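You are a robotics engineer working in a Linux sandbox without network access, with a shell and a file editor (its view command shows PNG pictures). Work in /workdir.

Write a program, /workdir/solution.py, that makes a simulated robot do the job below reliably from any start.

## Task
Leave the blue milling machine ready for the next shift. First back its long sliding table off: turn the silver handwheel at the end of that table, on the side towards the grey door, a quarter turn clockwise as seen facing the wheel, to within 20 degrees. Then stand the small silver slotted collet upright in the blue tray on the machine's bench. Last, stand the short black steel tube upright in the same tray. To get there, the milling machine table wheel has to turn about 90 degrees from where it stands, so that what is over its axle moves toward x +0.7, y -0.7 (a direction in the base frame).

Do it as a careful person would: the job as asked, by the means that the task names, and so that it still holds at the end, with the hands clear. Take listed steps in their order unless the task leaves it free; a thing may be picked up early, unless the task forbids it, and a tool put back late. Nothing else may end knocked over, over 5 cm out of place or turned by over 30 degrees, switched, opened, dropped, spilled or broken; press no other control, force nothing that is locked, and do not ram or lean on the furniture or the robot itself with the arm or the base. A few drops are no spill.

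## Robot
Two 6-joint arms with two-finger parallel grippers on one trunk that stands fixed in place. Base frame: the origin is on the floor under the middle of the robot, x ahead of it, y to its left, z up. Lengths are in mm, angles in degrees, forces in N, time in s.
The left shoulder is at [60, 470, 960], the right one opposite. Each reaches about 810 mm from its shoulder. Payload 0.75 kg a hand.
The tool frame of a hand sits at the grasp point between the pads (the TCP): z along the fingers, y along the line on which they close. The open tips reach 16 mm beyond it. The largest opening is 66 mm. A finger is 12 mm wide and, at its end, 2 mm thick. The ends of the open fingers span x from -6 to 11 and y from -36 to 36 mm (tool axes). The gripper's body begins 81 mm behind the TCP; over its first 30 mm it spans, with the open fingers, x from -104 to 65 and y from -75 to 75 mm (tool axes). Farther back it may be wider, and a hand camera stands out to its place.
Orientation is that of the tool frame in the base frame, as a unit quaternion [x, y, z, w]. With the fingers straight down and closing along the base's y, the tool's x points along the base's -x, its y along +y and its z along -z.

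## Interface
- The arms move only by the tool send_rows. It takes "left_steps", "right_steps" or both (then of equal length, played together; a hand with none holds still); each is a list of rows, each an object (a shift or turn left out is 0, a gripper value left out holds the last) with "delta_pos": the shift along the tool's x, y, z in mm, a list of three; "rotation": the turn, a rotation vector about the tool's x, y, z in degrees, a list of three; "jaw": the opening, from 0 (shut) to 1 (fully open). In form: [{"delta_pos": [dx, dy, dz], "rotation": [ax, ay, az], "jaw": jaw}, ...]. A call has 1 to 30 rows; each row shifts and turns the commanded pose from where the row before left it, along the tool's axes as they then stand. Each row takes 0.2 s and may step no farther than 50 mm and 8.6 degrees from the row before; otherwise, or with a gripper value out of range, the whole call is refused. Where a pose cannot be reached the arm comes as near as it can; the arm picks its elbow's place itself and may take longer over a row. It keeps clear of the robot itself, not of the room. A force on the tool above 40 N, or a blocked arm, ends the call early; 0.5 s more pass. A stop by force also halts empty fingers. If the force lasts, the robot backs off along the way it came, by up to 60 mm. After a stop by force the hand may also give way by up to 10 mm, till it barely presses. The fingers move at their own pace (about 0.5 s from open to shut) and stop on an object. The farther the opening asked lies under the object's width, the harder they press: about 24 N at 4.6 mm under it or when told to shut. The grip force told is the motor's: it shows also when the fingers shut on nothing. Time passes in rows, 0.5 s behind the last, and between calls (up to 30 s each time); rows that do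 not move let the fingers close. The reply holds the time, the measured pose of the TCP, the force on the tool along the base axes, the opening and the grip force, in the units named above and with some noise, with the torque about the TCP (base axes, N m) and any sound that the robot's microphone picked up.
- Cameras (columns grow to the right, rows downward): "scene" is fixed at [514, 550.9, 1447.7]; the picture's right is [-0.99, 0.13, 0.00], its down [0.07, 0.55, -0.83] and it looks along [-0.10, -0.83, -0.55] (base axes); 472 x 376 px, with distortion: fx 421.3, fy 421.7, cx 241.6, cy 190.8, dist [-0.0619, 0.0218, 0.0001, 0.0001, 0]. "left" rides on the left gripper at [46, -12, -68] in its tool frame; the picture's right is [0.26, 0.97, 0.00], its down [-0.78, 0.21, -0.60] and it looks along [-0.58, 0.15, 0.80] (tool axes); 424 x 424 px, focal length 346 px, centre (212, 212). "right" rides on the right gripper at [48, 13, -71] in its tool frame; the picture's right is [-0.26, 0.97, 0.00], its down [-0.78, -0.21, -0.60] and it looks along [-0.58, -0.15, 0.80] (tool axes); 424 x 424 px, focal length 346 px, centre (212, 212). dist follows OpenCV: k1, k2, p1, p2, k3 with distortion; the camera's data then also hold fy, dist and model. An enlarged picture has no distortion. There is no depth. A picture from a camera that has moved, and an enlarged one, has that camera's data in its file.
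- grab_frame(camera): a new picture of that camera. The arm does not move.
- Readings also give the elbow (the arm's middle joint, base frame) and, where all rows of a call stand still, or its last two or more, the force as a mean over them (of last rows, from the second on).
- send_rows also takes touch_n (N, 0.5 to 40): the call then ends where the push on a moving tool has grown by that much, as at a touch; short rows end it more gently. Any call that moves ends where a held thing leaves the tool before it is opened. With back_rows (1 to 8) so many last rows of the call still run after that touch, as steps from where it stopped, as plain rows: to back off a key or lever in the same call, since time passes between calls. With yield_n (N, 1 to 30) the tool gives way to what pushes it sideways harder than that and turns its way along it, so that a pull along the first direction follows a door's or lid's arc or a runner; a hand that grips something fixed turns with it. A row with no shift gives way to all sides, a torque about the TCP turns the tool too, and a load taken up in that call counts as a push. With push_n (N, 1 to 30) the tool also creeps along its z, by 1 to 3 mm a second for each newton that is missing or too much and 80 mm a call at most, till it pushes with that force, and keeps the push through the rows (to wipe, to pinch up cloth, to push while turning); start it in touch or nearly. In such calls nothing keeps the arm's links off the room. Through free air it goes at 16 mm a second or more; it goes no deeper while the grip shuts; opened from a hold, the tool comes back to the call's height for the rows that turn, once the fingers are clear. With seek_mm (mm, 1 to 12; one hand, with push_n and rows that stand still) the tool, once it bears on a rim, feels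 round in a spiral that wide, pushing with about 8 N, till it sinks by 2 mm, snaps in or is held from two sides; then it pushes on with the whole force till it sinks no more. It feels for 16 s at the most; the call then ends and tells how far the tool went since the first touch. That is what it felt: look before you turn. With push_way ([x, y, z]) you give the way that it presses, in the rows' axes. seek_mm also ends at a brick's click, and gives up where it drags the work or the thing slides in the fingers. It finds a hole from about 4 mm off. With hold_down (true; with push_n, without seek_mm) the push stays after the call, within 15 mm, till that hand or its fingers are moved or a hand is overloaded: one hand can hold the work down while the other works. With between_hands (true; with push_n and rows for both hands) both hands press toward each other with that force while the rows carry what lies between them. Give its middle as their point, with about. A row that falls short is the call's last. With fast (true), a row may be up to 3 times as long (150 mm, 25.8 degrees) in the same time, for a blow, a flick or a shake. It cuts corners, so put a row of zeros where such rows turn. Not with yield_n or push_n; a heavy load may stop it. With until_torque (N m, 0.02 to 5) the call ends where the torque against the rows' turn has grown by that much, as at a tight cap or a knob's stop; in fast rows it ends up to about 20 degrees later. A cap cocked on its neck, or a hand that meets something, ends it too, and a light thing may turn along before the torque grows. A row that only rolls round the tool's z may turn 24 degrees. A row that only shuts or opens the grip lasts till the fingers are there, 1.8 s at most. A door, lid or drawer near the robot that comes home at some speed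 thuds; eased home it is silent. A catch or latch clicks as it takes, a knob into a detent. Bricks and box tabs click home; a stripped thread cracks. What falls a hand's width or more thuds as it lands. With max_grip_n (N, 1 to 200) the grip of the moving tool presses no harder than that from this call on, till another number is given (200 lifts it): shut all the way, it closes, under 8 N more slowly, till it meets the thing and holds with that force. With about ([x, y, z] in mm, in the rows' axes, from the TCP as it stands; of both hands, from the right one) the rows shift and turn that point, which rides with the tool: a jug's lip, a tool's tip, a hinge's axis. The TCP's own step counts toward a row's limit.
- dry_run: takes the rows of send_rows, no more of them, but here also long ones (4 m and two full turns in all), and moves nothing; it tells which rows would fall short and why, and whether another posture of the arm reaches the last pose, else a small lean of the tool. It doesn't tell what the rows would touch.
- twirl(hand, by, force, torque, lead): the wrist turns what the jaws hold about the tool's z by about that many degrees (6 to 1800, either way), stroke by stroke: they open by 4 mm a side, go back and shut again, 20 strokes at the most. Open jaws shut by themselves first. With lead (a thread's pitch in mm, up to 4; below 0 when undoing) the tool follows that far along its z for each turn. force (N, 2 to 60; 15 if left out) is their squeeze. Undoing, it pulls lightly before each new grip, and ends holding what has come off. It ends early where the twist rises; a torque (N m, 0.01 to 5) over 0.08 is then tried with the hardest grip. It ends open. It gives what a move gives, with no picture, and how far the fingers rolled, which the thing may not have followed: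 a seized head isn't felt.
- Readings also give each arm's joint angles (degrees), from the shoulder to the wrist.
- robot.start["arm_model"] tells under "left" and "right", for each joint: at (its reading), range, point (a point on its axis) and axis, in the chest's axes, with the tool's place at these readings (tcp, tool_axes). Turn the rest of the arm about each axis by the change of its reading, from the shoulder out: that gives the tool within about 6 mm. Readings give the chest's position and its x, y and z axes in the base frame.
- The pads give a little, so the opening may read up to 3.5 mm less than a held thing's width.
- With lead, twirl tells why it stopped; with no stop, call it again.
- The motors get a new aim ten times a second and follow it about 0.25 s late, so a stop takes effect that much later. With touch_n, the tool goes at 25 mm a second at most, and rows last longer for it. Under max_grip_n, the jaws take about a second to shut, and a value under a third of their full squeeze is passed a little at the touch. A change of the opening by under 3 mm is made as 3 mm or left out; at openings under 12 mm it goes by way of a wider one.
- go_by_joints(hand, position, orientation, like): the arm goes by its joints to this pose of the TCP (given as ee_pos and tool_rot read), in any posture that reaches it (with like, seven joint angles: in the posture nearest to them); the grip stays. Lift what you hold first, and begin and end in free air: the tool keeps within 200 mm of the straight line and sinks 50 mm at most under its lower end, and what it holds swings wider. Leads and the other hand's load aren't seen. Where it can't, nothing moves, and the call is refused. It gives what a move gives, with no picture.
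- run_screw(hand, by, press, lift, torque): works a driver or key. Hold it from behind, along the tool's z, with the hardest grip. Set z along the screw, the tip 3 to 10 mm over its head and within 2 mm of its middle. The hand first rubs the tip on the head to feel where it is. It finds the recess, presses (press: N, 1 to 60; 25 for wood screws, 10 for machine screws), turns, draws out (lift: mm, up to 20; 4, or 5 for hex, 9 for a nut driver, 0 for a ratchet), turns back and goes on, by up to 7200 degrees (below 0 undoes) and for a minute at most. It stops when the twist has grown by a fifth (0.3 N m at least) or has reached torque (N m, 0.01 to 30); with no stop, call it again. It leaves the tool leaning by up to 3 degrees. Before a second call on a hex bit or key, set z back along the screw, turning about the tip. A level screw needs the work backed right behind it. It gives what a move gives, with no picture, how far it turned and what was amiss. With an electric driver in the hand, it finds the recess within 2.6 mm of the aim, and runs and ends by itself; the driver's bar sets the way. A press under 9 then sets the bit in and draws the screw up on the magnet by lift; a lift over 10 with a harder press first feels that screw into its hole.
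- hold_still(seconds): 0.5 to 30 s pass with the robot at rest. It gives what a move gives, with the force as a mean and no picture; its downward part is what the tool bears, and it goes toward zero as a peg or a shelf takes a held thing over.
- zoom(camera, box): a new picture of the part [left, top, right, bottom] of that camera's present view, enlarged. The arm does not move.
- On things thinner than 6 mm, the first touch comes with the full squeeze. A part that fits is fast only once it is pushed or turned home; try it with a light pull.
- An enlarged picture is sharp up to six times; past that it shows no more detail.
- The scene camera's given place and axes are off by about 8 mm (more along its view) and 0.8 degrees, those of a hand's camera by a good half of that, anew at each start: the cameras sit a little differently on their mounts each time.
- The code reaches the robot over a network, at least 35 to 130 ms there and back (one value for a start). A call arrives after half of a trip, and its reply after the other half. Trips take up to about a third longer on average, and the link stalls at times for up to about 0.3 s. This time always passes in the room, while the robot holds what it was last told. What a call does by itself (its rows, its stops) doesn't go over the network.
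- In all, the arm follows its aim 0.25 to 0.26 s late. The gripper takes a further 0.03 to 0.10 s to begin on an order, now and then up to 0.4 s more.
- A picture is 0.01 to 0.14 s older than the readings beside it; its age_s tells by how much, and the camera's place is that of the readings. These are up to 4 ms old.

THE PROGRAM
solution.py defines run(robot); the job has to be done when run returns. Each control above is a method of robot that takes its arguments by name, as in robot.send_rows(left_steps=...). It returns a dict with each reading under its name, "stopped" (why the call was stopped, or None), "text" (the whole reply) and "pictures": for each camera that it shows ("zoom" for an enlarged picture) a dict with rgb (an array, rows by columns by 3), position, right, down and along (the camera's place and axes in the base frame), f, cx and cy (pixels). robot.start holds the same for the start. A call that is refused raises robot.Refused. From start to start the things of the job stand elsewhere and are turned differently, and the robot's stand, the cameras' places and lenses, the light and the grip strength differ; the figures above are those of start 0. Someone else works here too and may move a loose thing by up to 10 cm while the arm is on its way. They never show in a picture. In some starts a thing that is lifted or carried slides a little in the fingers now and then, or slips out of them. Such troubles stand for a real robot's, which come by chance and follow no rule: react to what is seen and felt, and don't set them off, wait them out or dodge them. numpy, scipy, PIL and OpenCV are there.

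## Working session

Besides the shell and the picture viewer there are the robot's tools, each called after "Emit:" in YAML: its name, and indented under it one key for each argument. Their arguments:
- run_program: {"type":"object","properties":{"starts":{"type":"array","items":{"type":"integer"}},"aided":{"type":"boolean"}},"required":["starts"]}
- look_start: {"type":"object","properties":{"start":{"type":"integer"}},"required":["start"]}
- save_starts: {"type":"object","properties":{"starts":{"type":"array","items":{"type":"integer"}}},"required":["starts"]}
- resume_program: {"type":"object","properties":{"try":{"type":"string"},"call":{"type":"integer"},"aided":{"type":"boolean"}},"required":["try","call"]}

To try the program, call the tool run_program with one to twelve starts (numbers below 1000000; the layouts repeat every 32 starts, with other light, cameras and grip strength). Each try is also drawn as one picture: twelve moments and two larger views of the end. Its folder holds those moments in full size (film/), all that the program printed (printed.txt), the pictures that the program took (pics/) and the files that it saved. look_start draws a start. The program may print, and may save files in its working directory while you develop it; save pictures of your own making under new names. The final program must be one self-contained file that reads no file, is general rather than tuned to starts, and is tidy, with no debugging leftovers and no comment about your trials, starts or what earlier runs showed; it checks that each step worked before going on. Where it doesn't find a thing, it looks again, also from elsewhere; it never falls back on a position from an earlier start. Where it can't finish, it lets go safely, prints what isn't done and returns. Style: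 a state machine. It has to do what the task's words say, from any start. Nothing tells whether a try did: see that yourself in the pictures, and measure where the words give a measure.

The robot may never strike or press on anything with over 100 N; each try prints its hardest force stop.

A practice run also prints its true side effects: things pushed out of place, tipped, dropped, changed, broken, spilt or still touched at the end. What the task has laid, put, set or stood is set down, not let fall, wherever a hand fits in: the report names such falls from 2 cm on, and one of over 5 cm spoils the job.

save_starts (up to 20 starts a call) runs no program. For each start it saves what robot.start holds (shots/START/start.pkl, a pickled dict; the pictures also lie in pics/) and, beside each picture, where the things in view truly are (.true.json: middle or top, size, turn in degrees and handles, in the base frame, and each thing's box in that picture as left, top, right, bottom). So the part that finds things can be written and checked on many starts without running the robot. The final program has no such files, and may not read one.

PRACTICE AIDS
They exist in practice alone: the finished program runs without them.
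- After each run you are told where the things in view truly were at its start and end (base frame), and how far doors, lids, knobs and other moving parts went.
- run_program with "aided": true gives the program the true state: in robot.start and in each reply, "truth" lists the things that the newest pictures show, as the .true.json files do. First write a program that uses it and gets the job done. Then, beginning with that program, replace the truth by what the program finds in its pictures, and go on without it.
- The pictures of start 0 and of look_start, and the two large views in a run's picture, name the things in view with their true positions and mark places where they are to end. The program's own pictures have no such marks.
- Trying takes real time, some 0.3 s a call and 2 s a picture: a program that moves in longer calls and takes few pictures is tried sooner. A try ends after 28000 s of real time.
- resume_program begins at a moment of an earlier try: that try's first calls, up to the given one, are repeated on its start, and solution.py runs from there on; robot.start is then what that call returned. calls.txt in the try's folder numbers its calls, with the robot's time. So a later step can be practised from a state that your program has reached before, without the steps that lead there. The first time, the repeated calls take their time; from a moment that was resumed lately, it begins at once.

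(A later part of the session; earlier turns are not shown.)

Emit:
run_program:
  starts: [8,10,11,12,13,14,15,16,17,18]
  aided: true

```text
start 8: the program ran to its end; ended at 201 s after 108 calls; force stops 0; side effects: none; picture: runs/017_start8/film.png
truly, at the start (base frame, mm): milling machine table wheel middle [807.0, -152.0, 1046.0], turned to -0.0 degrees (shut -7200.0, open 7200.0); collet middle [321.0, 11.0, 867.0], turned 51.0 degrees; out tray top [614.0, -108.0, 855.0], turned -137.0 degrees; steel spacer middle [381.0, -103.0, 880.0], turned -3.0 degrees; dispatch tray middle [614.0, -108.0, 871.0], turned -137.0 degrees
truly, at the end (base frame, mm): milling machine table wheel middle [806.0, -152.0, 1052.0], turned to 87.1 degrees (shut -7200.0, open 7200.0); collet middle [594.0, -126.0, 872.0], turned 16.0 degrees; out tray top [615.0, -107.0, 855.0], turned -137.0 degrees; steel spacer middle [644.0, -83.0, 885.0], turned -71.0 degrees; chip brush middle [357.0, 550.0, 854.0], turned -86.0 degrees
truly, parts that move: milling machine table wheel turns from -7200 (shut) to 7200 (open) degrees: -0 at the start, -0 to 87.1 on the way, 87.1 at the end; milling machine table slides from -60 (shut) to 60 (open) mm: 0.5 at the start, 0.5 to 0.7 on the way, 0.7 at the end; mill drawer unit chucks drawer slides from 0 (shut) to 257 (open) mm: 0 at the start, 0 to 0 on the way, 0 at the end; mill drawer unit parallels drawer slides from 0 (shut) to 257 (open) mm: 0 at the start, 0 to 0 on the way, 0 at the end; milling machine saddle slides from -20 (shut) to 40 (open) mm: -0 at the start, -0 to -0 on the way, -0 at the end
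SET_DOWN: the tube has slid in the fingers
Done: the wheel is turned by 87 degrees, and the collet and the tube stand in the tray.
end: setbacks 1 cpu 41 {'tube': array([641., -90., 884.]), 'collet': array([ 595., -133.,  872.])}

start 10: the program ran to its end; ended at 212 s after 118 calls; force stops 0; side effects: none; picture: runs/017_start10/film.png
truly, at the start (base frame, mm): milling machine table wheel middle [676.0, -395.0, 1046.0], turned to -0.0 degrees (shut -7200.0, open 7200.0); collet middle [435.0, -86.0, 867.0], turned 8.0 degrees; out tray top [584.0, -229.0, 855.0], turned 29.0 degrees; steel spacer middle [383.0, 20.0, 880.0], turned 53.0 degrees; dispatch tray middle [584.0, -229.0, 871.0], turned 29.0 degrees
truly, at the end (base frame, mm): milling machine table wheel middle [675.0, -395.0, 1053.0], turned to 90.4 degrees (shut -7200.0, open 7200.0); collet middle [556.0, -244.0, 872.0], turned -24.0 degrees; out tray top [585.0, -229.0, 855.0], turned 29.0 degrees; steel spacer middle [601.0, -219.0, 885.0], turned 31.0 degrees; dispatch tray middle [585.0, -229.0, 871.0], turned 29.0 degrees
truly, parts that move: milling machine table wheel turns from -7200 (shut) to 7200 (open) degrees: -0 at the start, -1.5 to 90.4 on the way, 90.4 at the end; milling machine table slides from -60 (shut) to 60 (open) mm: -0 at the start, -0 to 0.8 on the way, 0.8 at the end; mill drawer unit chucks drawer slides from 0 (shut) to 257 (open) mm: 0 at the start, 0 to 0 on the way, 0 at the end; mill drawer unit parallels drawer slides from 0 (shut) to 257 (open) mm: 0 at the start, 0 to 0 on the way, 0 at the end; milling machine saddle slides from -20 (shut) to 40 (open) mm: -0 at the start, -0 to -0 on the way, -0 at the end
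GRASP: the collet is not where it was
Done: the wheel is turned by 92 degrees, and the collet and the tube stand in the tray.
end: setbacks 1 cpu 48 {'tube': array([ 599., -211.,  884.]), 'collet': array([ 550., -239.,  871.])}

start 11: the program ran to its end; ended at 195 s after 107 calls; force stops 0; side effects: none; picture: runs/017_start11/film.png
truly, at the start (base frame, mm): milling machine table wheel middle [757.0, -152.0, 1046.0], turned to -0.0 degrees (shut -7200.0, open 7200.0); collet middle [368.0, -156.0, 867.0], turned 33.0 degrees; out tray top [565.0, -102.0, 855.0], turned -47.0 degrees; steel spacer middle [318.0, -94.0, 880.0], turned -114.0 degrees; dispatch tray middle [565.0, -102.0, 871.0], turned -47.0 degrees; mill drawer unit chucks drawer middle [367.0, 90.0, 641.0], slid to 0.0 (shut 0.0, open 257.0)
truly, at the end (base frame, mm): milling machine table wheel middle [757.0, -153.0, 1053.0], turned to 94.3 degrees (shut -7200.0, open 7200.0); collet middle [587.0, -114.0, 872.0], turned -17.0 degrees; out tray top [565.0, -102.0, 855.0], turned -47.0 degrees; steel spacer middle [543.0, -82.0, 885.0], turned -147.0 degrees
truly, parts that move: milling machine table wheel turns from -7200 (shut) to 7200 (open) degrees: -0 at the start, -0 to 94.3 on the way, 94.3 at the end; mill drawer unit chucks drawer slides from 0 (shut) to 257 (open) mm: 0 at the start, 0 to 0 on the way, 0 at the end; milling machine cross wheel turns from -2400 (shut) to 4800 (open) degrees: -0 at the start, -0 to -0 on the way, -0 at the end; milling machine table slides from -60 (shut) to 60 (open) mm: -0 at the start, -0 to 0.8 on the way, 0.8 at the end; mill drawer unit parallels drawer slides from 0 (shut) to 257 (open) mm: 0 at the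 start, 0 to 0 on the way, 0 at the end; milling machine saddle slides from -20 (shut) to 40 (open) mm: -0 at the start, -0 to -0 on the way, -0 at the end
Done: the wheel is turned by 93 degrees, and the collet and the tube stand in the tray.
end: setbacks 0 cpu 41 {'tube': array([542., -85., 884.]), 'collet': array([ 587., -118.,  871.])}

start 12: the program ran to its end; ended at 212 s after 126 calls; force stops 0; side effects: none; picture: runs/017_start12/film.png
truly, at the start (base frame, mm): milling machine table wheel middle [757.0, -202.0, 1046.0], turned to -0.0 degrees (shut -7200.0, open 7200.0); collet middle [315.0, -191.0, 867.0], turned -13.0 degrees; out tray top [512.0, -175.0, 855.0], turned -61.0 degrees; steel spacer middle [262.0, -67.0, 880.0], turned 34.0 degrees; aluminium block middle [420.0, 530.0, 870.0], turned -80.0 degrees; aluminium block middle [480.0, 440.0, 870.0], turned -10.0 degrees; swarf curl middle [467.0, 521.0, 854.0], turned -7.0 degrees; steel block middle [530.0, 560.0, 870.0], turned -85.0 degrees; dispatch tray middle [512.0, -175.0, 871.0], turned -61.0 degrees; swarf curl middle [640.0, 440.0, 855.0], turned -15.0 degrees; swarf curl middle [736.0, 488.0, 855.0], turned -20.0 degrees; swarf curl middle [756.0, 370.0, 854.0], turned -60.0 degrees
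truly, at the end (base frame, mm): milling machine table wheel middle [757.0, -202.0, 1053.0], turned to 94.2 degrees (shut -7200.0, open 7200.0); collet middle [538.0, -190.0, 872.0], turned -23.0 degrees; out tray top [514.0, -174.0, 855.0], turned -61.0 degrees; steel spacer middle [496.0, -150.0, 885.0], turned -38.0 degrees; chip brush middle [307.0, 500.0, 854.0], turned -86.0 degrees; aluminium block middle [420.0, 530.0, 870.0], turned -80.0 degrees; aluminium block middle [480.0, 440.0, 870.0], turned -10.0 degrees; steel block middle [530.0, 560.0, 870.0], turned -85.0 degrees; dispatch tray middle [514.0, -174.0, 871.0], turned -61.0 degrees; swarf curl middle [640.0, 440.0, 855.0], turned -15.0 degrees
truly, parts that move: milling machine table wheel turns from -7200 (shut) to 7200 (open) degrees: -0 at the start, -0.8 to 94.3 on the way, 94.2 at the end; milling machine cross wheel turns from -2400 (shut) to 4800 (open) degrees: -0 at the start, -0 to -0 on the way, -0 at the end; milling machine table slides from -60 (shut) to 60 (open) mm: -0 at the start, -0 to 0.8 on the way, 0.8 at the end; milling machine vice jaw slides from -1 (shut) to 46 (open) mm: -0 at the start, -0 to -0 on the way, -0 at the end; mill drawer unit chucks drawer slides from 0 (shut) to 257 (open) mm: 0 at the start, 0 to 0 on the way, 0 at the end; milling machine saddle slides from -20 (shut) to 40 (open) mm: -0 at the start, -0 to -0 on the way, -0 at the end; mill drawer unit parallels drawer slides from 0 (shut) to 257 (open) mm: 0 at the start, 0 to 0 on the way, 0 at the end
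SET_DOWN: the collet has slid in the fingers
Done: the wheel is turned by 94 degrees, and the collet and the tube stand in the tray.
end: setbacks 1 cpu 47 {'tube': array([ 496., -144.,  884.]), 'collet': array([ 537., -182.,  872.])}

start 13: the program ran to its end; ended at 190 s after 103 calls; force stops 0; side effects: none; picture: runs/017_start13/film.png
truly, at the start (base frame, mm): milling machine table wheel middle [676.0, -395.0, 1046.0], turned to -0.0 degrees (shut -7200.0, open 7200.0); collet middle [332.0, -65.0, 867.0], turned -125.0 degrees; out tray top [542.0, -230.0, 855.0], turned 166.0 degrees; steel spacer middle [465.0, -41.0, 880.0], turned -177.0 degrees; dispatch tray middle [542.0, -230.0, 871.0], turned 166.0 degrees
truly, at the end (base frame, mm): milling machine table wheel middle [675.0, -395.0, 1052.0], turned to 88.8 degrees (shut -7200.0, open 7200.0); collet middle [522.0, -220.0, 872.0], turned -84.0 degrees; out tray top [543.0, -230.0, 855.0], turned 166.0 degrees; steel spacer middle [586.0, -235.0, 885.0], turned 169.0 degrees; dispatch tray middle [543.0, -229.0, 871.0], turned 166.0 degrees
truly, parts that move: milling machine table wheel turns from -7200 (shut) to 7200 (open) degrees: -0 at the start, -0.9 to 88.8 on the way, 88.8 at the end; milling machine cross wheel turns from -2400 (shut) to 4800 (open) degrees: -0 at the start, -0 to -0 on the way, -0 at the end; milling machine table slides from -60 (shut) to 60 (open) mm: -0 at the start, -0 to 0.7 on the way, 0.7 at the end; milling machine vice jaw slides from -1 (shut) to 46 (open) mm: -0 at the start, -0 to -0 on the way, -0 at the end; mill drawer unit chucks drawer slides from 0 (shut) to 257 (open) mm: 0 at the start, 0 to 0 on the way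, 0 at the end; mill drawer unit parallels drawer slides from 0 (shut) to 257 (open) mm: 0 at the start, 0 to 0 on the way, 0 at the end; milling machine saddle slides from -20 (shut) to 40 (open) mm: -0 at the start, -0 to -0 on the way, -0 at the end
Done: the wheel is turned by 92 degrees, and the collet and the tube stand in the tray.
end: setbacks 0 cpu 44 {'tube': array([ 588., -230.,  884.]), 'collet': array([ 527., -214.,  871.])}

start 14: the program ran to its end; ended at 244 s after 127 calls; force stops 0; side effects: none; picture: runs/017_start14/film.png
truly, at the start (base frame, mm): milling machine table wheel middle [747.0, -325.0, 1046.0], turned to -0.0 degrees (shut -7200.0, open 7200.0); collet middle [493.0, -28.0, 867.0], turned -150.0 degrees; out tray top [643.0, -150.0, 855.0], turned -85.0 degrees; steel spacer middle [466.0, 69.0, 880.0], turned 116.0 degrees
truly, at the end (base frame, mm): milling machine table wheel middle [745.0, -325.0, 1053.0], turned to 94.7 degrees (shut -7200.0, open 7200.0); collet middle [652.0, -174.0, 872.0], turned 159.0 degrees; out tray top [643.0, -150.0, 855.0], turned -85.0 degrees; steel spacer middle [636.0, -128.0, 885.0], turned 73.0 degrees
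truly, parts that move: milling machine table wheel turns from -7200 (shut) to 7200 (open) degrees: -0 at the start, -0.1 to 101.3 on the way, 94.7 at the end; milling machine table slides from -60 (shut) to 60 (open) mm: -0 at the start, -0 to 0.8 on the way, 0.8 at the end; milling machine vice jaw slides from -1 (shut) to 46 (open) mm: -0 at the start, -0 to -0 on the way, -0 at the end; milling machine cross wheel turns from -2400 (shut) to 4800 (open) degrees: -0 at the start, -0 to -0 on the way, -0 at the end; mill drawer unit chucks drawer slides from 0 (shut) to 257 (open) mm: 0 at the start, 0 to 0 on the way, 0 at the end; mill drawer unit parallels drawer slides from 0 (shut) to 257 (open) mm: 0 at the start, 0 to 0 on the way, 0 at the end; milling machine saddle slides from -20 (shut) to 40 (open) mm: -0 at the start, -0 to -0 on the way, -0 at the end
Done: the wheel is turned by 93 degrees, and the collet and the tube stand in the tray.
end: setbacks 0 cpu 42 {'tube': array([ 638., -131.,  884.]), 'collet': array([ 649., -182.,  871.])}

start 15: the program ran to its end; ended at 192 s after 108 calls; force stops 0; side effects: none; picture: runs/017_start15/film.png
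truly, at the start (base frame, mm): milling machine table wheel middle [676.0, -395.0, 1046.0], turned to -0.0 degrees (shut -7200.0, open 7200.0); collet middle [376.0, -85.0, 867.0], turned 127.0 degrees; out tray top [523.0, -227.0, 855.0], turned -51.0 degrees; steel spacer middle [447.0, 48.0, 880.0], turned 131.0 degrees; dispatch tray middle [523.0, -227.0, 871.0], turned -51.0 degrees
truly, at the end (base frame, mm): milling machine table wheel middle [675.0, -395.0, 1053.0], turned to 93.1 degrees (shut -7200.0, open 7200.0); collet middle [508.0, -206.0, 872.0], turned 142.0 degrees; out tray top [524.0, -226.0, 855.0], turned -51.0 degrees; steel spacer middle [541.0, -246.0, 885.0], turned 158.0 degrees; dispatch tray middle [524.0, -226.0, 871.0], turned -51.0 degrees
truly, parts that move: milling machine table wheel turns from -7200 (shut) to 7200 (open) degrees: -0 at the start, -0 to 93.2 on the way, 93.1 at the end; milling machine table slides from -60 (shut) to 60 (open) mm: -0 at the start, -0 to 0.8 on the way, 0.8 at the end; milling machine vice jaw slides from -1 (shut) to 46 (open) mm: -0 at the start, -0 to -0 on the way, -0 at the end; mill drawer unit chucks drawer slides from 0 (shut) to 257 (open) mm: 0 at the start, 0 to 0 on the way, 0 at the end; mill drawer unit parallels drawer slides from 0 (shut) to 257 (open) mm: 0 at the start, 0 to 0 on the way, 0 at the end
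Done: the wheel is turned by 94 degrees, and the collet and the tube stand in the tray.
end: setbacks 0 cpu 41 {'tube': array([ 547., -232.,  884.]), 'collet': array([ 513., -190.,  871.])}

start 16: the program ran to its end; ended at 248 s after 131 calls; force stops 0; side effects: none; picture: runs/017_start16/film.png
truly, at the start (base frame, mm): milling machine table wheel middle [807.0, -152.0, 1046.0], turned to -0.0 degrees (shut -7200.0, open 7200.0); collet middle [323.0, -48.0, 867.0], turned -64.0 degrees; out tray top [632.0, -114.0, 855.0], turned -70.0 degrees; steel spacer middle [416.0, -89.0, 880.0], turned -107.0 degrees; dispatch tray middle [632.0, -114.0, 871.0], turned -70.0 degrees
truly, at the end (base frame, mm): milling machine table wheel middle [807.0, -152.0, 1053.0], turned to 92.2 degrees (shut -7200.0, open 7200.0); collet middle [640.0, -137.0, 872.0], turned -60.0 degrees; out tray top [632.0, -114.0, 855.0], turned -70.0 degrees; steel spacer middle [613.0, -97.0, 885.0], turned -91.0 degrees
truly, parts that move: milling machine table wheel turns from -7200 (shut) to 7200 (open) degrees: -0 at the start, -0.3 to 92.2 on the way, 92.2 at the end; milling machine cross wheel turns from -2400 (shut) to 4800 (open) degrees: -0 at the start, -0 to -0 on the way, -0 at the end; milling machine table slides from -60 (shut) to 60 (open) mm: -0 at the start, -0 to 0.8 on the way, 0.8 at the end; mill drawer unit chucks drawer slides from 0 (shut) to 257 (open) mm: 0 at the start, 0 to 0 on the way, 0 at the end; mill drawer unit parallels drawer slides from 0 (shut) to 257 (open) mm: 0 at the start, 0 to 0 on the way, 0 at the end; milling machine saddle slides from -20 (shut) to 40 (open) mm: -0 at the start, -0 to -0 on the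 way, -0 at the end; milling machine vice jaw slides from -1 (shut) to 46 (open) mm: 0 at the start, 0 to 0 on the way, 0 at the end
APPROACH: the collet is not where it was
APPROACH: the collet is not where it was
SET_DOWN: the tube has slid in the fingers
Done: the wheel is turned by 95 degrees, and the collet and the tube stand in the tray.
end: setbacks 3 cpu 53 {'tube': array([616., -82., 884.]), 'collet': array([ 644., -135.,  871.])}

start 17: the program ran to its end; ended at 192 s after 105 calls; force stops 0; side effects: none; picture: runs/017_start17/film.png
truly, at the start (base frame, mm): milling machine table wheel middle [807.0, -202.0, 1046.0], turned to -0.0 degrees (shut -7200.0, open 7200.0); collet middle [355.0, -201.0, 867.0], turned 71.0 degrees; out tray top [581.0, -130.0, 854.0], turned 24.0 degrees; steel spacer middle [323.0, 29.0, 880.0], turned 64.0 degrees; dispatch tray middle [581.0, -130.0, 870.0], turned 24.0 degrees
truly, at the end (base frame, mm): milling machine table wheel middle [807.0, -203.0, 1053.0], turned to 96.3 degrees (shut -7200.0, open 7200.0); collet middle [559.0, -139.0, 871.0], turned 23.0 degrees; out tray top [581.0, -130.0, 854.0], turned 24.0 degrees; steel spacer middle [608.0, -128.0, 884.0], turned 79.0 degrees
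truly, parts that move: milling machine table wheel turns from -7200 (shut) to 7200 (open) degrees: -0 at the start, -0.1 to 96.4 on the way, 96.3 at the end; milling machine table slides from -60 (shut) to 60 (open) mm: -0 at the start, -0 to 0.8 on the way, 0.8 at the end; milling machine vice jaw slides from -1 (shut) to 46 (open) mm: -0 at the start, -0 to -0 on the way, 0 at the end; mill drawer unit chucks drawer slides from 0 (shut) to 257 (open) mm: 0 at the start, 0 to 0 on the way, 0 at the end; mill drawer unit parallels drawer slides from 0 (shut) to 257 (open) mm: 0 at the start, 0 to 0 on the way, 0 at the end; milling machine saddle slides from -20 (shut) to 40 (open) mm: -0 at the start, -0 to -0 on the way, -0 at the end
READ_WHEEL: the crank is not where it was
Done: the wheel is turned by 96 degrees, and the collet and the tube stand in the tray.
end: setbacks 1 cpu 44 {'tube': array([ 605., -140.,  884.]), 'collet': array([ 553., -153.,  872.])}

start 18: the program ran to its end; ended at 204 s after 111 calls; force stops 0; side effects: none; picture: runs/017_start18/film.png
truly, at the start (base frame, mm): milling machine table wheel middle [807.0, -152.0, 1046.0], turned to -0.0 degrees (shut -7200.0, open 7200.0); collet middle [308.0, -37.0, 867.0], turned -48.0 degrees; out tray top [624.0, -104.0, 855.0], turned -146.0 degrees; steel spacer middle [303.0, 82.0, 880.0], turned -2.0 degrees; dispatch tray middle [624.0, -104.0, 871.0], turned -146.0 degrees
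truly, at the end (base frame, mm): milling machine table wheel middle [806.0, -152.0, 1053.0], turned to 91.2 degrees (shut -7200.0, open 7200.0); collet middle [599.0, -119.0, 872.0], turned -100.0 degrees; out tray top [624.0, -104.0, 855.0], turned -146.0 degrees; steel spacer middle [645.0, -92.0, 885.0], turned -55.0 degrees
truly, parts that move: milling machine table wheel turns from -7200 (shut) to 7200 (open) degrees: -0 at the start, -0 to 91.3 on the way, 91.2 at the end; milling machine cross wheel turns from -2400 (shut) to 4800 (open) degrees: -0 at the start, -0 to -0 on the way, -0 at the end; milling machine table slides from -60 (shut) to 60 (open) mm: 0.5 at the start, 0.5 to 0.8 on the way, 0.8 at the end; milling machine vice jaw slides from -1 (shut) to 46 (open) mm: 0 at the start, 0 to 0 on the way, -0 at the end; mill drawer unit chucks drawer slides from 0 (shut) to 257 (open) mm: 0 at the start, 0 to 0 on the way, 0 at the end; mill drawer unit parallels drawer slides from 0 (shut) to 257 (open) mm: 0 at the start, 0 to 0 on the way, 0 at the end; milling machine saddle slides from -20 (shut) to 40 (open) mm: -0 at the start, -0 to -0 on the way, -0 at the end
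READ_WHEEL: the crank is not where it was
Done: the wheel is turned by 91 degrees, and the collet and the tube stand in the tray.
end: setbacks 1 cpu 41 {'tube': array([643., -91., 884.]), 'collet': array([ 600., -121.,  872.])}
```

```bash
cd /workdir/runs; for s in 16 10 8 12; do echo == $s; grep -v '^      t' 017_start$s/log.txt | grep -n "SETBACK" -B4 -A7 | cut -c1-170 | grep -v "RECOVER\|SURVEY"; done
```

```text
== 16
32-PLAN cpu 20 err [-9.5  2.8 -6.5] [ 1.  -2.5  1.9]
33-  plan 2.4 right lean 35 [[ 68.3  55.7  91.4 -40.   38.3  76. ]] [[31.8 29.6 42.8 -5.7 44.6  9.9]]
34-APPROACH cpu 21 err [-9.5  2.8 -6.5] [ 1.  -2.5  1.9]
35-    #13 track collet_edges 0.31/1.00 at [325.1 -50.2 867. ] moved [ 7.3 -8.7  0. ] [0.  0.  5.5] hand [-3.8  4.6 -3.7] [0.8 3.2 0.6]
36:  SETBACK the collet is not where it was
39-    #14 search tray_edges 0.68/1.00 (array([ 625.6, -102.1,  850.1]), array([0., 0., 1.]))
40-    #15 search collet_edges 0.37/1.00 (array([318.4, -42. , 867.1]), array([-0., -0.,  1.]))
41-    #16 search tube_edges 0.81/1.00 (array([411.4, -81. , 879.4]), array([ 0., -0.,  1.]))
42-    #17 search collet_edges 0.72/1.00 (array([318.2, -42. , 867.6]), array([0., 0., 1.]))
43-PLAN cpu 27 err [-9.5  2.8 -6.5] [ 1.  -2.5  1.9]
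44-  plan 2.4 right lean 35 [[ 68.3  55.7  91.4 -40.   38.3  76. ]] [[31.8 29.6 42.8 -5.7 44.6  9.9]]
45-APPROACH cpu 28 err [-9.5  2.8 -6.5] [ 1.  -2.5  1.9]
46-    #18 track collet_edges 0.27/1.00 at [327.6 -51.6 867. ] moved [  9.7 -10.    0. ] [ 0.   0.  -6.4] hand [-4.   4.1 -4.2] [2.3 3.2 1.5]
47:  SETBACK the collet is not where it was
50-    #19 search tray_edges 0.68/1.00 (array([ 625.6, -102. ,  850. ]), array([0., 0., 1.]))
51-    #20 search collet_edges 0.37/1.00 (array([318.4, -41.9, 867.1]), array([-0., -0.,  1.]))
52-    #21 search tube_edges 0.81/1.00 (array([411.4, -81.1, 879.4]), array([ 0., -0.,  1.]))
53-    #22 search collet_edges 0.72/1.00 (array([318. , -41.9, 867.5]), array([0., 0., 1.]))
54-PLAN cpu 33 err [-9.5  2.8 -6.5] [ 1.  -2.5  1.9]
--
94-    #48 track tray_edges 0.68/0.13 at [ 633.7 -111.9  850. ] moved [-5.9 -1.8  0. ] [0. 0. 0.] hand [4.7 1.5 8.4] [ 1.9 -2.7 -1.6]
95-    #49 track tube_edges 0.69/0.72 at [627.4 -84.1 950.3] moved [ 0.2  0.1 -0.1] [-0.6  0.8  0.9] hand [0. 0. 0.] [0. 0. 0.]
96-    #50 track tray_edges 0.58/0.21 at [ 633.8 -112.3  850. ] moved [ 0.2 -0.4  0. ] [0. 0. 0.] hand [-0.5  1.2  1.5] [ 0.8 -0.6  0.4]
97-    #51 track tube_edges 0.66/0.67 at [619.  -85.9 909.5] moved [ 3.7  3.  -3.7] [-2.4  2.2  0.8] hand [0. 0. 0.] [0. 0. 0.]
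98:  SETBACK the tube has slid in the fingers
101-    #52 search tray_edges 0.68/0.74 (array([ 634. , -112. ,  850.1]), array([ 0., -0.,  1.]))
102-CARRY cpu 50 err [-9.2  0.3  2.4] [-2.9 -2.1  1.4]
103-    #53 track tube_edges 0.72/0.73 at [615.8 -88.2 910.7] moved [-2.6 -2.   2.6] [ 1.4 -2.1 -3.1] hand [0. 0. 0.] [0. 0. 0.]
104-SET_DOWN cpu 51 err [-9.2  0.3  2.4] [-2.9 -2.1  1.4]
105-    #54 track tray_edges 0.67/0.77 at [ 633.8 -112.1  850.1] moved [-0.2 -0.1  0.1] [0.  0.  0.4] hand [ 0. -0. -0.] [0. 0. 0.]
== 10
35-    #13 track collet_edges 0.70/1.00 at [429.3 -83.1 867. ] moved [-1.1  2.6  0. ] [0.  0.  0.5] hand [ 0.6 -1.4  0.5] [-0.9  2.3 -0.4]
36-GRASP cpu 26 err [2.4 1.4 3.7] [-2.2  2.2  0.7]
37-    #14 track collet_edges 0.72/1.00 at [429.1 -80.9 867. ] moved [-0.2  2.2  0. ] [0.  0.  0.5] hand [ 0.2 -1.7  0.2] [-0.   0.4 -0.2]
38-    #15 track collet_edges 0.14/1.00 at [429.3 -79.9 867. ] moved [0.2 1.1 0. ] [ 0.   0.  37.2] hand [-0.8 -4.3 -4.8] [ 0.   0.5 -0.2]
39:  SETBACK the collet is not where it was
42-    #16 search tray_edges 0.64/0.76 (array([ 579.4, -223.7,  849.9]), array([-0., -0.,  1.]))
43-    #17 search collet_edges 0.44/1.00 (array([372.7, -58.7, 867.1]), array([ 0., -0.,  1.]))
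44-    #18 search tube_edges 0.72/1.00 (array([376.4,  24.3, 880.8]), array([ 0., -0.,  1.]))
45-    #19 search collet_edges 0.79/1.00 (array([373.3, -60.1, 868. ]), array([-0.,  0.,  1.]))
46-PLAN cpu 31 err [3.4 0.1 3.2] [-2.3  2.5  1. ]
== 8
69-SET_DOWN cpu 35 err [ 5.6 -2.   5.6] [-0.1  1.3 -4.8]
70-    #36 track tray_edges 0.58/0.59 at [ 619.9 -112.1  850. ] moved [-0.9  0.7 -0. ] [ 0.   0.  -0.5] hand [0. 0. 0.] [0. 0. 0.]
71-    #37 track tray_edges 0.50/0.28 at [ 619.8 -111.3  850. ] moved [-1.   1.5  0. ] [0. 0. 0.] hand [ 0.8 -1.2  4.8] [-1.7 -1.4  0.9]
72-    #38 track tube_edges 0.71/0.69 at [ 640.2 -101.3  938.6] moved [ 3.8  1.2 -3.1] [-0.7  5.7 -1.2] hand [ 0.  0. -0.] [0. 0. 0.]
73:  SETBACK the tube has slid in the fingers
76-    #39 search tray_edges 0.60/0.56 (array([ 619. , -110.6,  849.9]), array([-0.,  0.,  1.]))
77-CARRY cpu 38 err [ 2.5 -3.1  1.9] [ 1.   1.1 -6.9]
78-    #40 track tube_edges 0.72/0.69 at [ 640.5 -100.8  939. ] moved [-0. -0.  0.] [ 0.1 -0.   0.4] hand [ 0.  0. -0.] [0. 0. 0.]
79-SET_DOWN cpu 38 err [ 2.5 -3.1  1.9] [ 1.   1.1 -6.9]
80-    #41 track tray_edges 0.57/0.59 at [ 618.8 -110.6  849.9] moved [-0.2 -0.  -0.1] [ 0.  0. -0.] hand [0. 0. 0.] [0. 0. 0.]
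== 12
45-    #20 track collet_edges 0.75/0.81 at [ 498.7 -139.7  927.1] moved [-0.   0.2  2.7] [ 1.4 -0.2 -0.4] hand [ 0.  0. -0.] [0. 0. 0.]
46-    #21 track collet_edges 0.66/0.63 at [ 498.3 -135.7  928.3] moved [-0.4  4.   1.2] [ 0.8 -0.2  0.3] hand [ 0. -0.  0.] [0. 0. 0.]
47-    #22 track tray_edges none
48-    #23 track collet_edges 0.79/0.78 at [ 499.6 -139.7  900. ] moved [0.4 0.2 2.9] [ 1.2 -1.8 -0.1] hand [ 0.  0. -0.] [0. 0. 0.]
49:  SETBACK the collet has slid in the fingers
52-    #24 search tray_edges 0.68/0.74 (array([ 512.3, -163.2,  850. ]), array([0., 0., 1.]))
53-CARRY cpu 31 err [-4.9  4.7  4.6] [ 0.4  2.5 -1.3]
54-    #25 track collet_edges 0.75/0.78 at [ 501.  -140.7  928.2] moved [-0.3 -0.1  0.2] [ 0.   0.2 -0.1] hand [ 0.  0. -0.] [0. 0. 0.]
55-SET_DOWN cpu 31 err [-4.9  4.7  4.6] [ 0.4  2.5 -1.3]
56-    #26 track tray_edges 0.69/0.68 at [ 512.3 -163.3  850. ] moved [-0.  -0.1 -0. ] [0.  0.  0.2] hand [ 0. -0.  0.] [0. 0. 0.]
```

Emit:
run_program:
  starts: [19,20,21,23,24,25,26,27,28,29,31]
  aided: true

```text
start 19: the program ran to its end; ended at 186 s after 115 calls; force stops 0; side effects: none; picture: runs/018_start19/film.png
truly, at the start (base frame, mm): milling machine table wheel middle [747.0, -325.0, 1046.0], turned to -0.0 degrees (shut -7200.0, open 7200.0); collet middle [499.0, -37.0, 867.0], turned 116.0 degrees; out tray top [673.0, -185.0, 855.0], turned -139.0 degrees; steel spacer middle [424.0, -10.0, 880.0], turned 3.0 degrees
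truly, at the end (base frame, mm): milling machine table wheel middle [745.0, -324.0, 1052.0], turned to 88.3 degrees (shut -7200.0, open 7200.0); collet middle [650.0, -208.0, 872.0], turned 82.0 degrees; out tray top [673.0, -185.0, 855.0], turned -139.0 degrees; steel spacer middle [689.0, -178.0, 885.0], turned 27.0 degrees
truly, parts that move: milling machine table wheel turns from -7200 (shut) to 7200 (open) degrees: -0 at the start, -0.6 to 88.4 on the way, 88.3 at the end; milling machine table slides from -60 (shut) to 60 (open) mm: -0 at the start, -0 to 0.7 on the way, 0.7 at the end; milling machine vice jaw slides from -1 (shut) to 46 (open) mm: -0 at the start, -0 to -0 on the way, -0 at the end; mill drawer unit chucks drawer slides from 0 (shut) to 257 (open) mm: 0 at the start, 0 to 0 on the way, 0 at the end; mill drawer unit parallels drawer slides from 0 (shut) to 257 (open) mm: 0 at the start, 0 to 0 on the way, 0 at the end; milling machine saddle slides from -20 (shut) to 40 (open) mm: -0 at the start, -0 to -0 on the way, -0 at the end; milling machine cross wheel turns from -2400 (shut) to 4800 (open) degrees: -0 at the start, -0 to -0 on the way, -0 at the end
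SET_DOWN: the tube has slid in the fingers
Done: the wheel is turned by 89 degrees, and the collet and the tube stand in the tray.
end: setbacks 1 cpu 30 {'tube': array([ 685., -173.,  884.]), 'collet': array([ 642., -210.,  871.])}

start 20: the program ran to its end; ended at 274 s after 160 calls; force stops 0; side effects: none; picture: runs/018_start20/film.png
truly, at the start (base frame, mm): milling machine table wheel middle [605.0, -537.0, 1046.0], turned to -0.0 degrees (shut -7200.0, open 7200.0); collet middle [346.0, -158.0, 867.0], turned 20.0 degrees; out tray top [525.0, -365.0, 854.0], turned -149.0 degrees; steel spacer middle [392.0, -189.0, 880.0], turned -80.0 degrees
truly, at the end (base frame, mm): milling machine table wheel middle [604.0, -537.0, 1053.0], turned to 92.6 degrees (shut -7200.0, open 7200.0); collet middle [498.0, -383.0, 871.0], turned 62.0 degrees; out tray top [525.0, -365.0, 854.0], turned -149.0 degrees; steel spacer middle [552.0, -353.0, 884.0], turned -39.0 degrees
truly, parts that move: milling machine table wheel turns from -7200 (shut) to 7200 (open) degrees: -0 at the start, -2.9 to 92.6 on the way, 92.6 at the end; milling machine table slides from -60 (shut) to 60 (open) mm: -0 at the start, -0 to 0.8 on the way, 0.8 at the end; milling machine vice jaw slides from -1 (shut) to 46 (open) mm: -0 at the start, -0 to -0 on the way, -0 at the end; mill drawer unit chucks drawer slides from 0 (shut) to 257 (open) mm: 0 at the start, 0 to 0 on the way, 0 at the end; mill drawer unit parallels drawer slides from 0 (shut) to 257 (open) mm: 0 at the start, 0 to 0 on the way, 0 at the end; milling machine saddle slides from -20 (shut) to 40 (open) mm: -0 at the start, -0 to -0 on the way, -0 at the end; milling machine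 spindle turns from 0 (shut) to 360 (open) degrees: 0 at the start, 0 to 0 on the way, 0 at the end
GRASP: the collet is not where it was
SET_DOWN: the tube has slid in the fingers
SET_DOWN: the tube has slid in the fingers
SET_DOWN: the tube has slid in the fingers
SET_DOWN: the tube has slid in the fingers
SET_DOWN: the tube has slid in the fingers
Done: the wheel is turned by 95 degrees, and the collet and the tube stand in the tray.
end: setbacks 6 cpu 61 {'tube': array([ 553., -344.,  884.]), 'collet': array([ 497., -376.,  871.])}

start 21: the program ran to its end; ended at 205 s after 118 calls; force stops 0; side effects: none; picture: runs/018_start21/film.png
truly, at the start (base frame, mm): milling machine table wheel middle [676.0, -466.0, 1046.0], turned to -0.0 degrees (shut -7200.0, open 7200.0); collet middle [479.0, -113.0, 867.0], turned -91.0 degrees; out tray top [504.0, -256.0, 855.0], turned 143.0 degrees; steel spacer middle [385.0, -68.0, 880.0], turned 104.0 degrees
truly, at the end (base frame, mm): milling machine table wheel middle [675.0, -466.0, 1053.0], turned to 94.1 degrees (shut -7200.0, open 7200.0); collet middle [536.0, -260.0, 872.0], turned -66.0 degrees; out tray top [505.0, -255.0, 855.0], turned 143.0 degrees; steel spacer middle [489.0, -239.0, 885.0], turned 77.0 degrees
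truly, parts that move: milling machine table wheel turns from -7200 (shut) to 7200 (open) degrees: -0 at the start, -2.2 to 94.1 on the way, 94.1 at the end; milling machine table slides from -60 (shut) to 60 (open) mm: -0 at the start, -0 to 0.8 on the way, 0.8 at the end; milling machine vice jaw slides from -1 (shut) to 46 (open) mm: -0 at the start, -0 to -0 on the way, -0 at the end; mill drawer unit parallels drawer slides from 0 (shut) to 257 (open) mm: 0 at the start, 0 to 0 on the way, 0 at the end; mill drawer unit chucks drawer slides from 0 (shut) to 257 (open) mm: 0 at the start, 0 to 0 on the way, 0 at the end
SET_DOWN: the tube has slid in the fingers
Done: the wheel is turned by 93 degrees, and the collet and the tube stand in the tray.
end: setbacks 1 cpu 33 {'tube': array([ 490., -243.,  884.]), 'collet': array([ 537., -268.,  872.])}

start 23: the program ran to its end; ended at 195 s after 112 calls; force stops 4, the hardest at 40 N; side effects: none; picture: runs/018_start23/film.png
truly, at the start (base frame, mm): milling machine table wheel middle [807.0, -152.0, 1046.0], turned to -0.0 degrees (shut -7200.0, open 7200.0); collet middle [359.0, -168.0, 867.0], turned 27.0 degrees; out tray top [601.0, -104.0, 855.0], turned 116.0 degrees; steel spacer middle [369.0, -30.0, 880.0], turned -124.0 degrees; dispatch tray middle [601.0, -104.0, 871.0], turned 116.0 degrees
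truly, at the end (base frame, mm): milling machine table wheel middle [806.0, -152.0, 1052.0], turned to 85.9 degrees (shut -7200.0, open 7200.0); collet middle [614.0, -124.0, 872.0], turned 53.0 degrees; out tray top [601.0, -104.0, 855.0], turned 116.0 degrees; steel spacer middle [575.0, -82.0, 885.0], turned -136.0 degrees
truly, parts that move: milling machine table wheel turns from -7200 (shut) to 7200 (open) degrees: -0 at the start, -0 to 85.9 on the way, 85.9 at the end; milling machine table slides from -60 (shut) to 60 (open) mm: -0 at the start, -0 to 0.7 on the way, 0.7 at the end; mill drawer unit chucks drawer slides from 0 (shut) to 257 (open) mm: 0 at the start, 0 to 0 on the way, 0 at the end; mill drawer unit parallels drawer slides from 0 (shut) to 257 (open) mm: 0 at the start, 0 to 0 on the way, 0 at the end; milling machine saddle slides from -20 (shut) to 40 (open) mm: -0 at the start, -0 to -0 on the way, -0 at the end
  stop: 43.2 stopped in row 4 (right hand): the force on the tool passed its limit  [ 25.  24.  18. -29.  36. -54.]
  stop: 45.1 stopped in row 5 (right hand): the force on the tool passed its limit  [ 25.  25.  17. -30.  37. -54.]
  stop: 46.3 stopped in row 4 (right hand): the force on the tool passed its limit  [ 25.  25.  17. -31.  37. -52.]
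  stop: 49.4 stopped in row 2 (right hand): the force on the tool passed its limit  [ 25.  25.  18. -32.  36. -51.]
Done: the wheel is turned by 85 degrees, and the collet and the tube stand in the tray.
end: setbacks 0 cpu 28 {'tube': array([574., -83., 884.]), 'collet': array([ 614., -125.,  872.])}

start 24: the program ran to its end; ended at 184 s after 107 calls; force stops 0; side effects: none; picture: runs/018_start24/film.png
truly, at the start (base frame, mm): milling machine table wheel middle [807.0, -152.0, 1046.0], turned to -0.0 degrees (shut -7200.0, open 7200.0); collet middle [315.0, -100.0, 867.0], turned 85.0 degrees; out tray top [597.0, -105.0, 855.0], turned -99.0 degrees; steel spacer middle [364.0, -54.0, 880.0], turned -37.0 degrees; dispatch tray middle [597.0, -105.0, 871.0], turned -99.0 degrees
truly, at the end (base frame, mm): milling machine table wheel middle [806.0, -152.0, 1052.0], turned to 86.9 degrees (shut -7200.0, open 7200.0); collet middle [606.0, -121.0, 872.0], turned 82.0 degrees; out tray top [597.0, -105.0, 855.0], turned -99.0 degrees; steel spacer middle [605.0, -77.0, 885.0], turned 26.0 degrees
truly, parts that move: milling machine table wheel turns from -7200 (shut) to 7200 (open) degrees: -0 at the start, -0.1 to 86.9 on the way, 86.9 at the end; milling machine table slides from -60 (shut) to 60 (open) mm: -0 at the start, -0 to 0.7 on the way, 0.7 at the end; milling machine vice jaw slides from -1 (shut) to 46 (open) mm: 0 at the start, 0 to 0 on the way, 0 at the end; mill drawer unit chucks drawer slides from 0 (shut) to 257 (open) mm: 0 at the start, 0 to 0 on the way, 0 at the end; mill drawer unit parallels drawer slides from 0 (shut) to 257 (open) mm: 0 at the start, 0 to 0 on the way, 0 at the end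; milling machine saddle slides from -20 (shut) to 40 (open) mm: -0 at the start, -0 to -0 on the way, -0 at the end
Done: the wheel is turned by 88 degrees, and the collet and the tube stand in the tray.
end: setbacks 0 cpu 28 {'tube': array([607., -74., 884.]), 'collet': array([ 608., -120.,  872.])}

start 25: the program ran to its end; ended at 215 s after 123 calls; force stops 0; side effects: none; picture: runs/018_start25/film.png
truly, at the start (base frame, mm): milling machine table wheel middle [757.0, -152.0, 1046.0], turned to -0.0 degrees (shut -7200.0, open 7200.0); collet middle [273.0, -78.0, 867.0], turned 150.0 degrees; out tray top [578.0, -145.0, 855.0], turned 175.0 degrees; steel spacer middle [319.0, -30.0, 880.0], turned 0.0 degrees; dispatch tray middle [578.0, -145.0, 871.0], turned 175.0 degrees
truly, at the end (base frame, mm): milling machine table wheel middle [757.0, -152.0, 1053.0], turned to 97.5 degrees (shut -7200.0, open 7200.0); collet middle [549.0, -140.0, 872.0], turned -147.0 degrees; out tray top [579.0, -144.0, 855.0], turned 175.0 degrees; steel spacer middle [611.0, -141.0, 885.0], turned -48.0 degrees; aluminium block middle [480.0, 490.0, 870.0], turned -10.0 degrees
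truly, parts that move: milling machine table wheel turns from -7200 (shut) to 7200 (open) degrees: -0 at the start, -0.6 to 98 on the way, 97.5 at the end; mill drawer unit chucks drawer slides from 0 (shut) to 257 (open) mm: 0 at the start, 0 to 0 on the way, 0 at the end; milling machine table slides from -60 (shut) to 60 (open) mm: -0 at the start, -0 to 0.8 on the way, 0.8 at the end; milling machine vice jaw slides from -1 (shut) to 46 (open) mm: 0 at the start, 0 to 0 on the way, 0 at the end; mill drawer unit parallels drawer slides from 0 (shut) to 257 (open) mm: 0 at the start, 0 to 0 on the way, 0 at the end; milling machine saddle slides from -20 (shut) to 40 (open) mm: -0 at the start, -0 to -0 on the way, -0 at the end
GRASP: the collet is not where it was
Done: the wheel is turned by 97 degrees, and the collet and the tube stand in the tray.
end: setbacks 1 cpu 31 {'tube': array([ 611., -144.,  884.]), 'collet': array([ 555., -139.,  872.])}

start 26: the program ran to its end; ended at 181 s after 110 calls; force stops 0; side effects: none; picture: runs/018_start26/film.png
truly, at the start (base frame, mm): milling machine table wheel middle [757.0, -202.0, 1046.0], turned to -0.0 degrees (shut -7200.0, open 7200.0); collet middle [376.0, -154.0, 867.0], turned -23.0 degrees; out tray top [552.0, -164.0, 855.0], turned 45.0 degrees; steel spacer middle [317.0, -105.0, 880.0], turned 162.0 degrees; dispatch tray middle [552.0, -164.0, 871.0], turned 45.0 degrees
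truly, at the end (base frame, mm): milling machine table wheel middle [756.0, -203.0, 1052.0], turned to 87.0 degrees (shut -7200.0, open 7200.0); collet middle [536.0, -185.0, 872.0], turned -68.0 degrees; out tray top [555.0, -162.0, 855.0], turned 45.0 degrees; steel spacer middle [581.0, -141.0, 885.0], turned -178.0 degrees; chip brush middle [307.0, 500.0, 854.0], turned -86.0 degrees; aluminium block middle [480.0, 440.0, 870.0], turned -10.0 degrees; aluminium block middle [420.0, 530.0, 870.0], turned -80.0 degrees; dispatch tray middle [555.0, -162.0, 871.0], turned 45.0 degrees
truly, parts that move: milling machine table wheel turns from -7200 (shut) to 7200 (open) degrees: -0 at the start, -0.4 to 87.1 on the way, 87 at the end; mill drawer unit chucks drawer slides from 0 (shut) to 257 (open) mm: 0 at the start, 0 to 0 on the way, 0 at the end; milling machine table slides from -60 (shut) to 60 (open) mm: -0 at the start, -0 to 0.7 on the way, 0.7 at the end; mill drawer unit parallels drawer slides from 0 (shut) to 257 (open) mm: 0 at the start, 0 to 0 on the way, 0 at the end; milling machine saddle slides from -20 (shut) to 40 (open) mm: -0 at the start, -0 to -0 on the way, -0 at the end
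READ_WHEEL: the crank is not where it was
Done: the wheel is turned by 90 degrees, and the collet and the tube stand in the tray.
end: setbacks 1 cpu 27 {'tube': array([ 592., -144.,  884.]), 'collet': array([ 546., -189.,  872.])}

start 27: the program ran to its end; ended at 181 s after 109 calls; force stops 0; side effects: none; picture: runs/018_start27/film.png
truly, at the start (base frame, mm): milling machine table wheel middle [747.0, -325.0, 1046.0], turned to -0.0 degrees (shut -7200.0, open 7200.0); collet middle [438.0, 55.0, 867.0], turned -125.0 degrees; out tray top [628.0, -148.0, 855.0], turned 18.0 degrees; steel spacer middle [549.0, -63.0, 880.0], turned -75.0 degrees; dispatch tray middle [628.0, -148.0, 871.0], turned 18.0 degrees
truly, at the end (base frame, mm): milling machine table wheel middle [745.0, -325.0, 1053.0], turned to 94.3 degrees (shut -7200.0, open 7200.0); collet middle [601.0, -160.0, 872.0], turned -165.0 degrees; out tray top [628.0, -148.0, 855.0], turned 18.0 degrees; steel spacer middle [659.0, -136.0, 885.0], turned -61.0 degrees
truly, parts that move: milling machine table wheel turns from -7200 (shut) to 7200 (open) degrees: -0 at the start, -0.4 to 94.3 on the way, 94.3 at the end; milling machine table slides from -60 (shut) to 60 (open) mm: -0 at the start, -0 to 0.8 on the way, 0.8 at the end; milling machine vice jaw slides from -1 (shut) to 46 (open) mm: -0 at the start, -0 to -0 on the way, -0 at the end; mill drawer unit chucks drawer slides from 0 (shut) to 257 (open) mm: 0 at the start, 0 to 0 on the way, 0 at the end; mill drawer unit parallels drawer slides from 0 (shut) to 257 (open) mm: 0 at the start, 0 to 0 on the way, 0 at the end; milling machine saddle slides from -20 (shut) to 40 (open) mm: -0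 at the start, -0 to -0 on the way, -0 at the end
Done: the wheel is turned by 95 degrees, and the collet and the tube stand in the tray.
end: setbacks 0 cpu 27 {'tube': array([ 658., -133.,  884.]), 'collet': array([ 608., -151.,  872.])}

start 28: the program ran to its end; ended at 194 s after 122 calls; force stops 0; side effects: none; picture: runs/018_start28/film.png
truly, at the start (base frame, mm): milling machine table wheel middle [747.0, -325.0, 1046.0], turned to -0.0 degrees (shut -7200.0, open 7200.0); collet middle [410.0, -14.0, 867.0], turned -52.0 degrees; out tray top [665.0, -216.0, 855.0], turned -178.0 degrees; steel spacer middle [479.0, 98.0, 880.0], turned 52.0 degrees; dispatch tray middle [666.0, -215.0, 871.0], turned -178.0 degrees
truly, at the end (base frame, mm): milling machine table wheel middle [745.0, -325.0, 1053.0], turned to 93.8 degrees (shut -7200.0, open 7200.0); collet middle [639.0, -215.0, 873.0], turned -88.0 degrees; out tray top [667.0, -215.0, 855.0], turned -178.0 degrees; steel spacer middle [699.0, -210.0, 885.0], turned 2.0 degrees
truly, parts that move: milling machine table wheel turns from -7200 (shut) to 7200 (open) degrees: -0 at the start, -0 to 98.1 on the way, 93.8 at the end; milling machine table slides from -60 (shut) to 60 (open) mm: -0 at the start, -0 to 0.8 on the way, 0.8 at the end; milling machine vice jaw slides from -1 (shut) to 46 (open) mm: -0 at the start, -0 to -0 on the way, -0 at the end; milling machine cross wheel turns from -2400 (shut) to 4800 (open) degrees: -0 at the start, -0 to -0 on the way, -0 at the end; mill drawer unit chucks drawer slides from 0 (shut) to 257 (open) mm: 0 at the start, 0 to 0 on the way, 0 at the end; mill drawer unit parallels drawer slides from 0 (shut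) to 257 (open) mm: 0 at the start, 0 to 0 on the way, 0 at the end; milling machine saddle slides from -20 (shut) to 40 (open) mm: -0 at the start, -0 to -0 on the way, -0 at the end
Done: the wheel is turned by 94 degrees, and the collet and the tube stand in the tray.
end: setbacks 0 cpu 27 {'tube': array([ 697., -205.,  884.]), 'collet': array([ 643., -208.,  871.])}

start 29: the program ran to its end; ended at 245 s after 135 calls; force stops 0; side effects: none; picture: runs/018_start29/film.png
truly, at the start (base frame, mm): milling machine table wheel middle [676.0, -395.0, 1046.0], turned to -0.0 degrees (shut -7200.0, open 7200.0); collet middle [385.0, -21.0, 867.0], turned 77.0 degrees; out tray top [605.0, -226.0, 854.0], turned -65.0 degrees; steel spacer middle [514.0, -100.0, 880.0], turned -31.0 degrees
truly, at the end (base frame, mm): milling machine table wheel middle [675.0, -395.0, 1053.0], turned to 96.0 degrees (shut -7200.0, open 7200.0); collet middle [623.0, -237.0, 871.0], turned 18.0 degrees; out tray top [605.0, -226.0, 854.0], turned -65.0 degrees; steel spacer middle [583.0, -195.0, 884.0], turned -19.0 degrees
truly, parts that move: milling machine table wheel turns from -7200 (shut) to 7200 (open) degrees: -0 at the start, -1.1 to 96 on the way, 96 at the end; milling machine table slides from -60 (shut) to 60 (open) mm: -0 at the start, -0 to 0.8 on the way, 0.8 at the end; milling machine vice jaw slides from -1 (shut) to 46 (open) mm: -0 at the start, -0 to -0 on the way, -0 at the end; mill drawer unit chucks drawer slides from 0 (shut) to 257 (open) mm: 0 at the start, 0 to 0 on the way, 0 at the end; mill drawer unit parallels drawer slides from 0 (shut) to 257 (open) mm: 0 at the start, 0 to 0 on the way, 0 at the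 end; milling machine saddle slides from -20 (shut) to 40 (open) mm: -0 at the start, -0 to -0 on the way, -0 at the end; milling machine cross wheel turns from -2400 (shut) to 4800 (open) degrees: -0 at the start, -0 to -0 on the way, -0 at the end
  stop: 167.3 stopped in row 7 (right hand): the held thing left the tool; the comma [ 44.  47.  60. -20.  53.  45.]
GRASP: the tube has left the fingers
Done: the wheel is turned by 96 degrees, and the collet and the tube stand in the tray.
end: setbacks 1 cpu 36 {'tube': array([ 579., -205.,  884.]), 'collet': array([ 620., -245.,  872.])}

start 31: the program ran to its end; ended at 177 s after 107 calls; force stops 0; side effects: none; picture: runs/018_start31/film.png
truly, at the start (base frame, mm): milling machine table wheel middle [757.0, -202.0, 1046.0], turned to -0.0 degrees (shut -7200.0, open 7200.0); collet middle [291.0, -72.0, 867.0], turned -140.0 degrees; out tray top [488.0, -175.0, 855.0], turned -11.0 degrees; steel spacer middle [274.0, -185.0, 880.0], turned 16.0 degrees; dispatch tray middle [488.0, -175.0, 871.0], turned -11.0 degrees
truly, at the end (base frame, mm): milling machine table wheel middle [756.0, -203.0, 1053.0], turned to 91.9 degrees (shut -7200.0, open 7200.0); collet middle [462.0, -170.0, 872.0], turned -105.0 degrees; out tray top [489.0, -174.0, 855.0], turned -11.0 degrees; steel spacer middle [517.0, -176.0, 885.0], turned -31.0 degrees; dispatch tray middle [489.0, -174.0, 871.0], turned -11.0 degrees; aluminium block middle [480.0, 440.0, 870.0], turned -10.0 degrees; aluminium block middle [420.0, 530.0, 870.0], turned -80.0 degrees
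truly, parts that move: milling machine table wheel turns from -7200 (shut) to 7200 (open) degrees: -0 at the start, -0.1 to 92.1 on the way, 91.9 at the end; milling machine table slides from -60 (shut) to 60 (open) mm: -0 at the start, -0 to 0.8 on the way, 0.8 at the end; milling machine vice jaw slides from -1 (shut) to 46 (open) mm: -0 at the start, -0 to -0 on the way, -0 at the end; mill drawer unit chucks drawer slides from 0 (shut) to 257 (open) mm: 0 at the start, 0 to 0 on the way, 0 at the end; mill drawer unit parallels drawer slides from 0 (shut) to 257 (open) mm: 0 at the start, 0 to 0 on the way, 0 at the end
Done: the wheel is turned by 91 degrees, and the collet and the tube stand in the tray.
end: setbacks 0 cpu 26 {'tube': array([ 519., -182.,  884.]), 'collet': array([ 464., -171.,  872.])}
```

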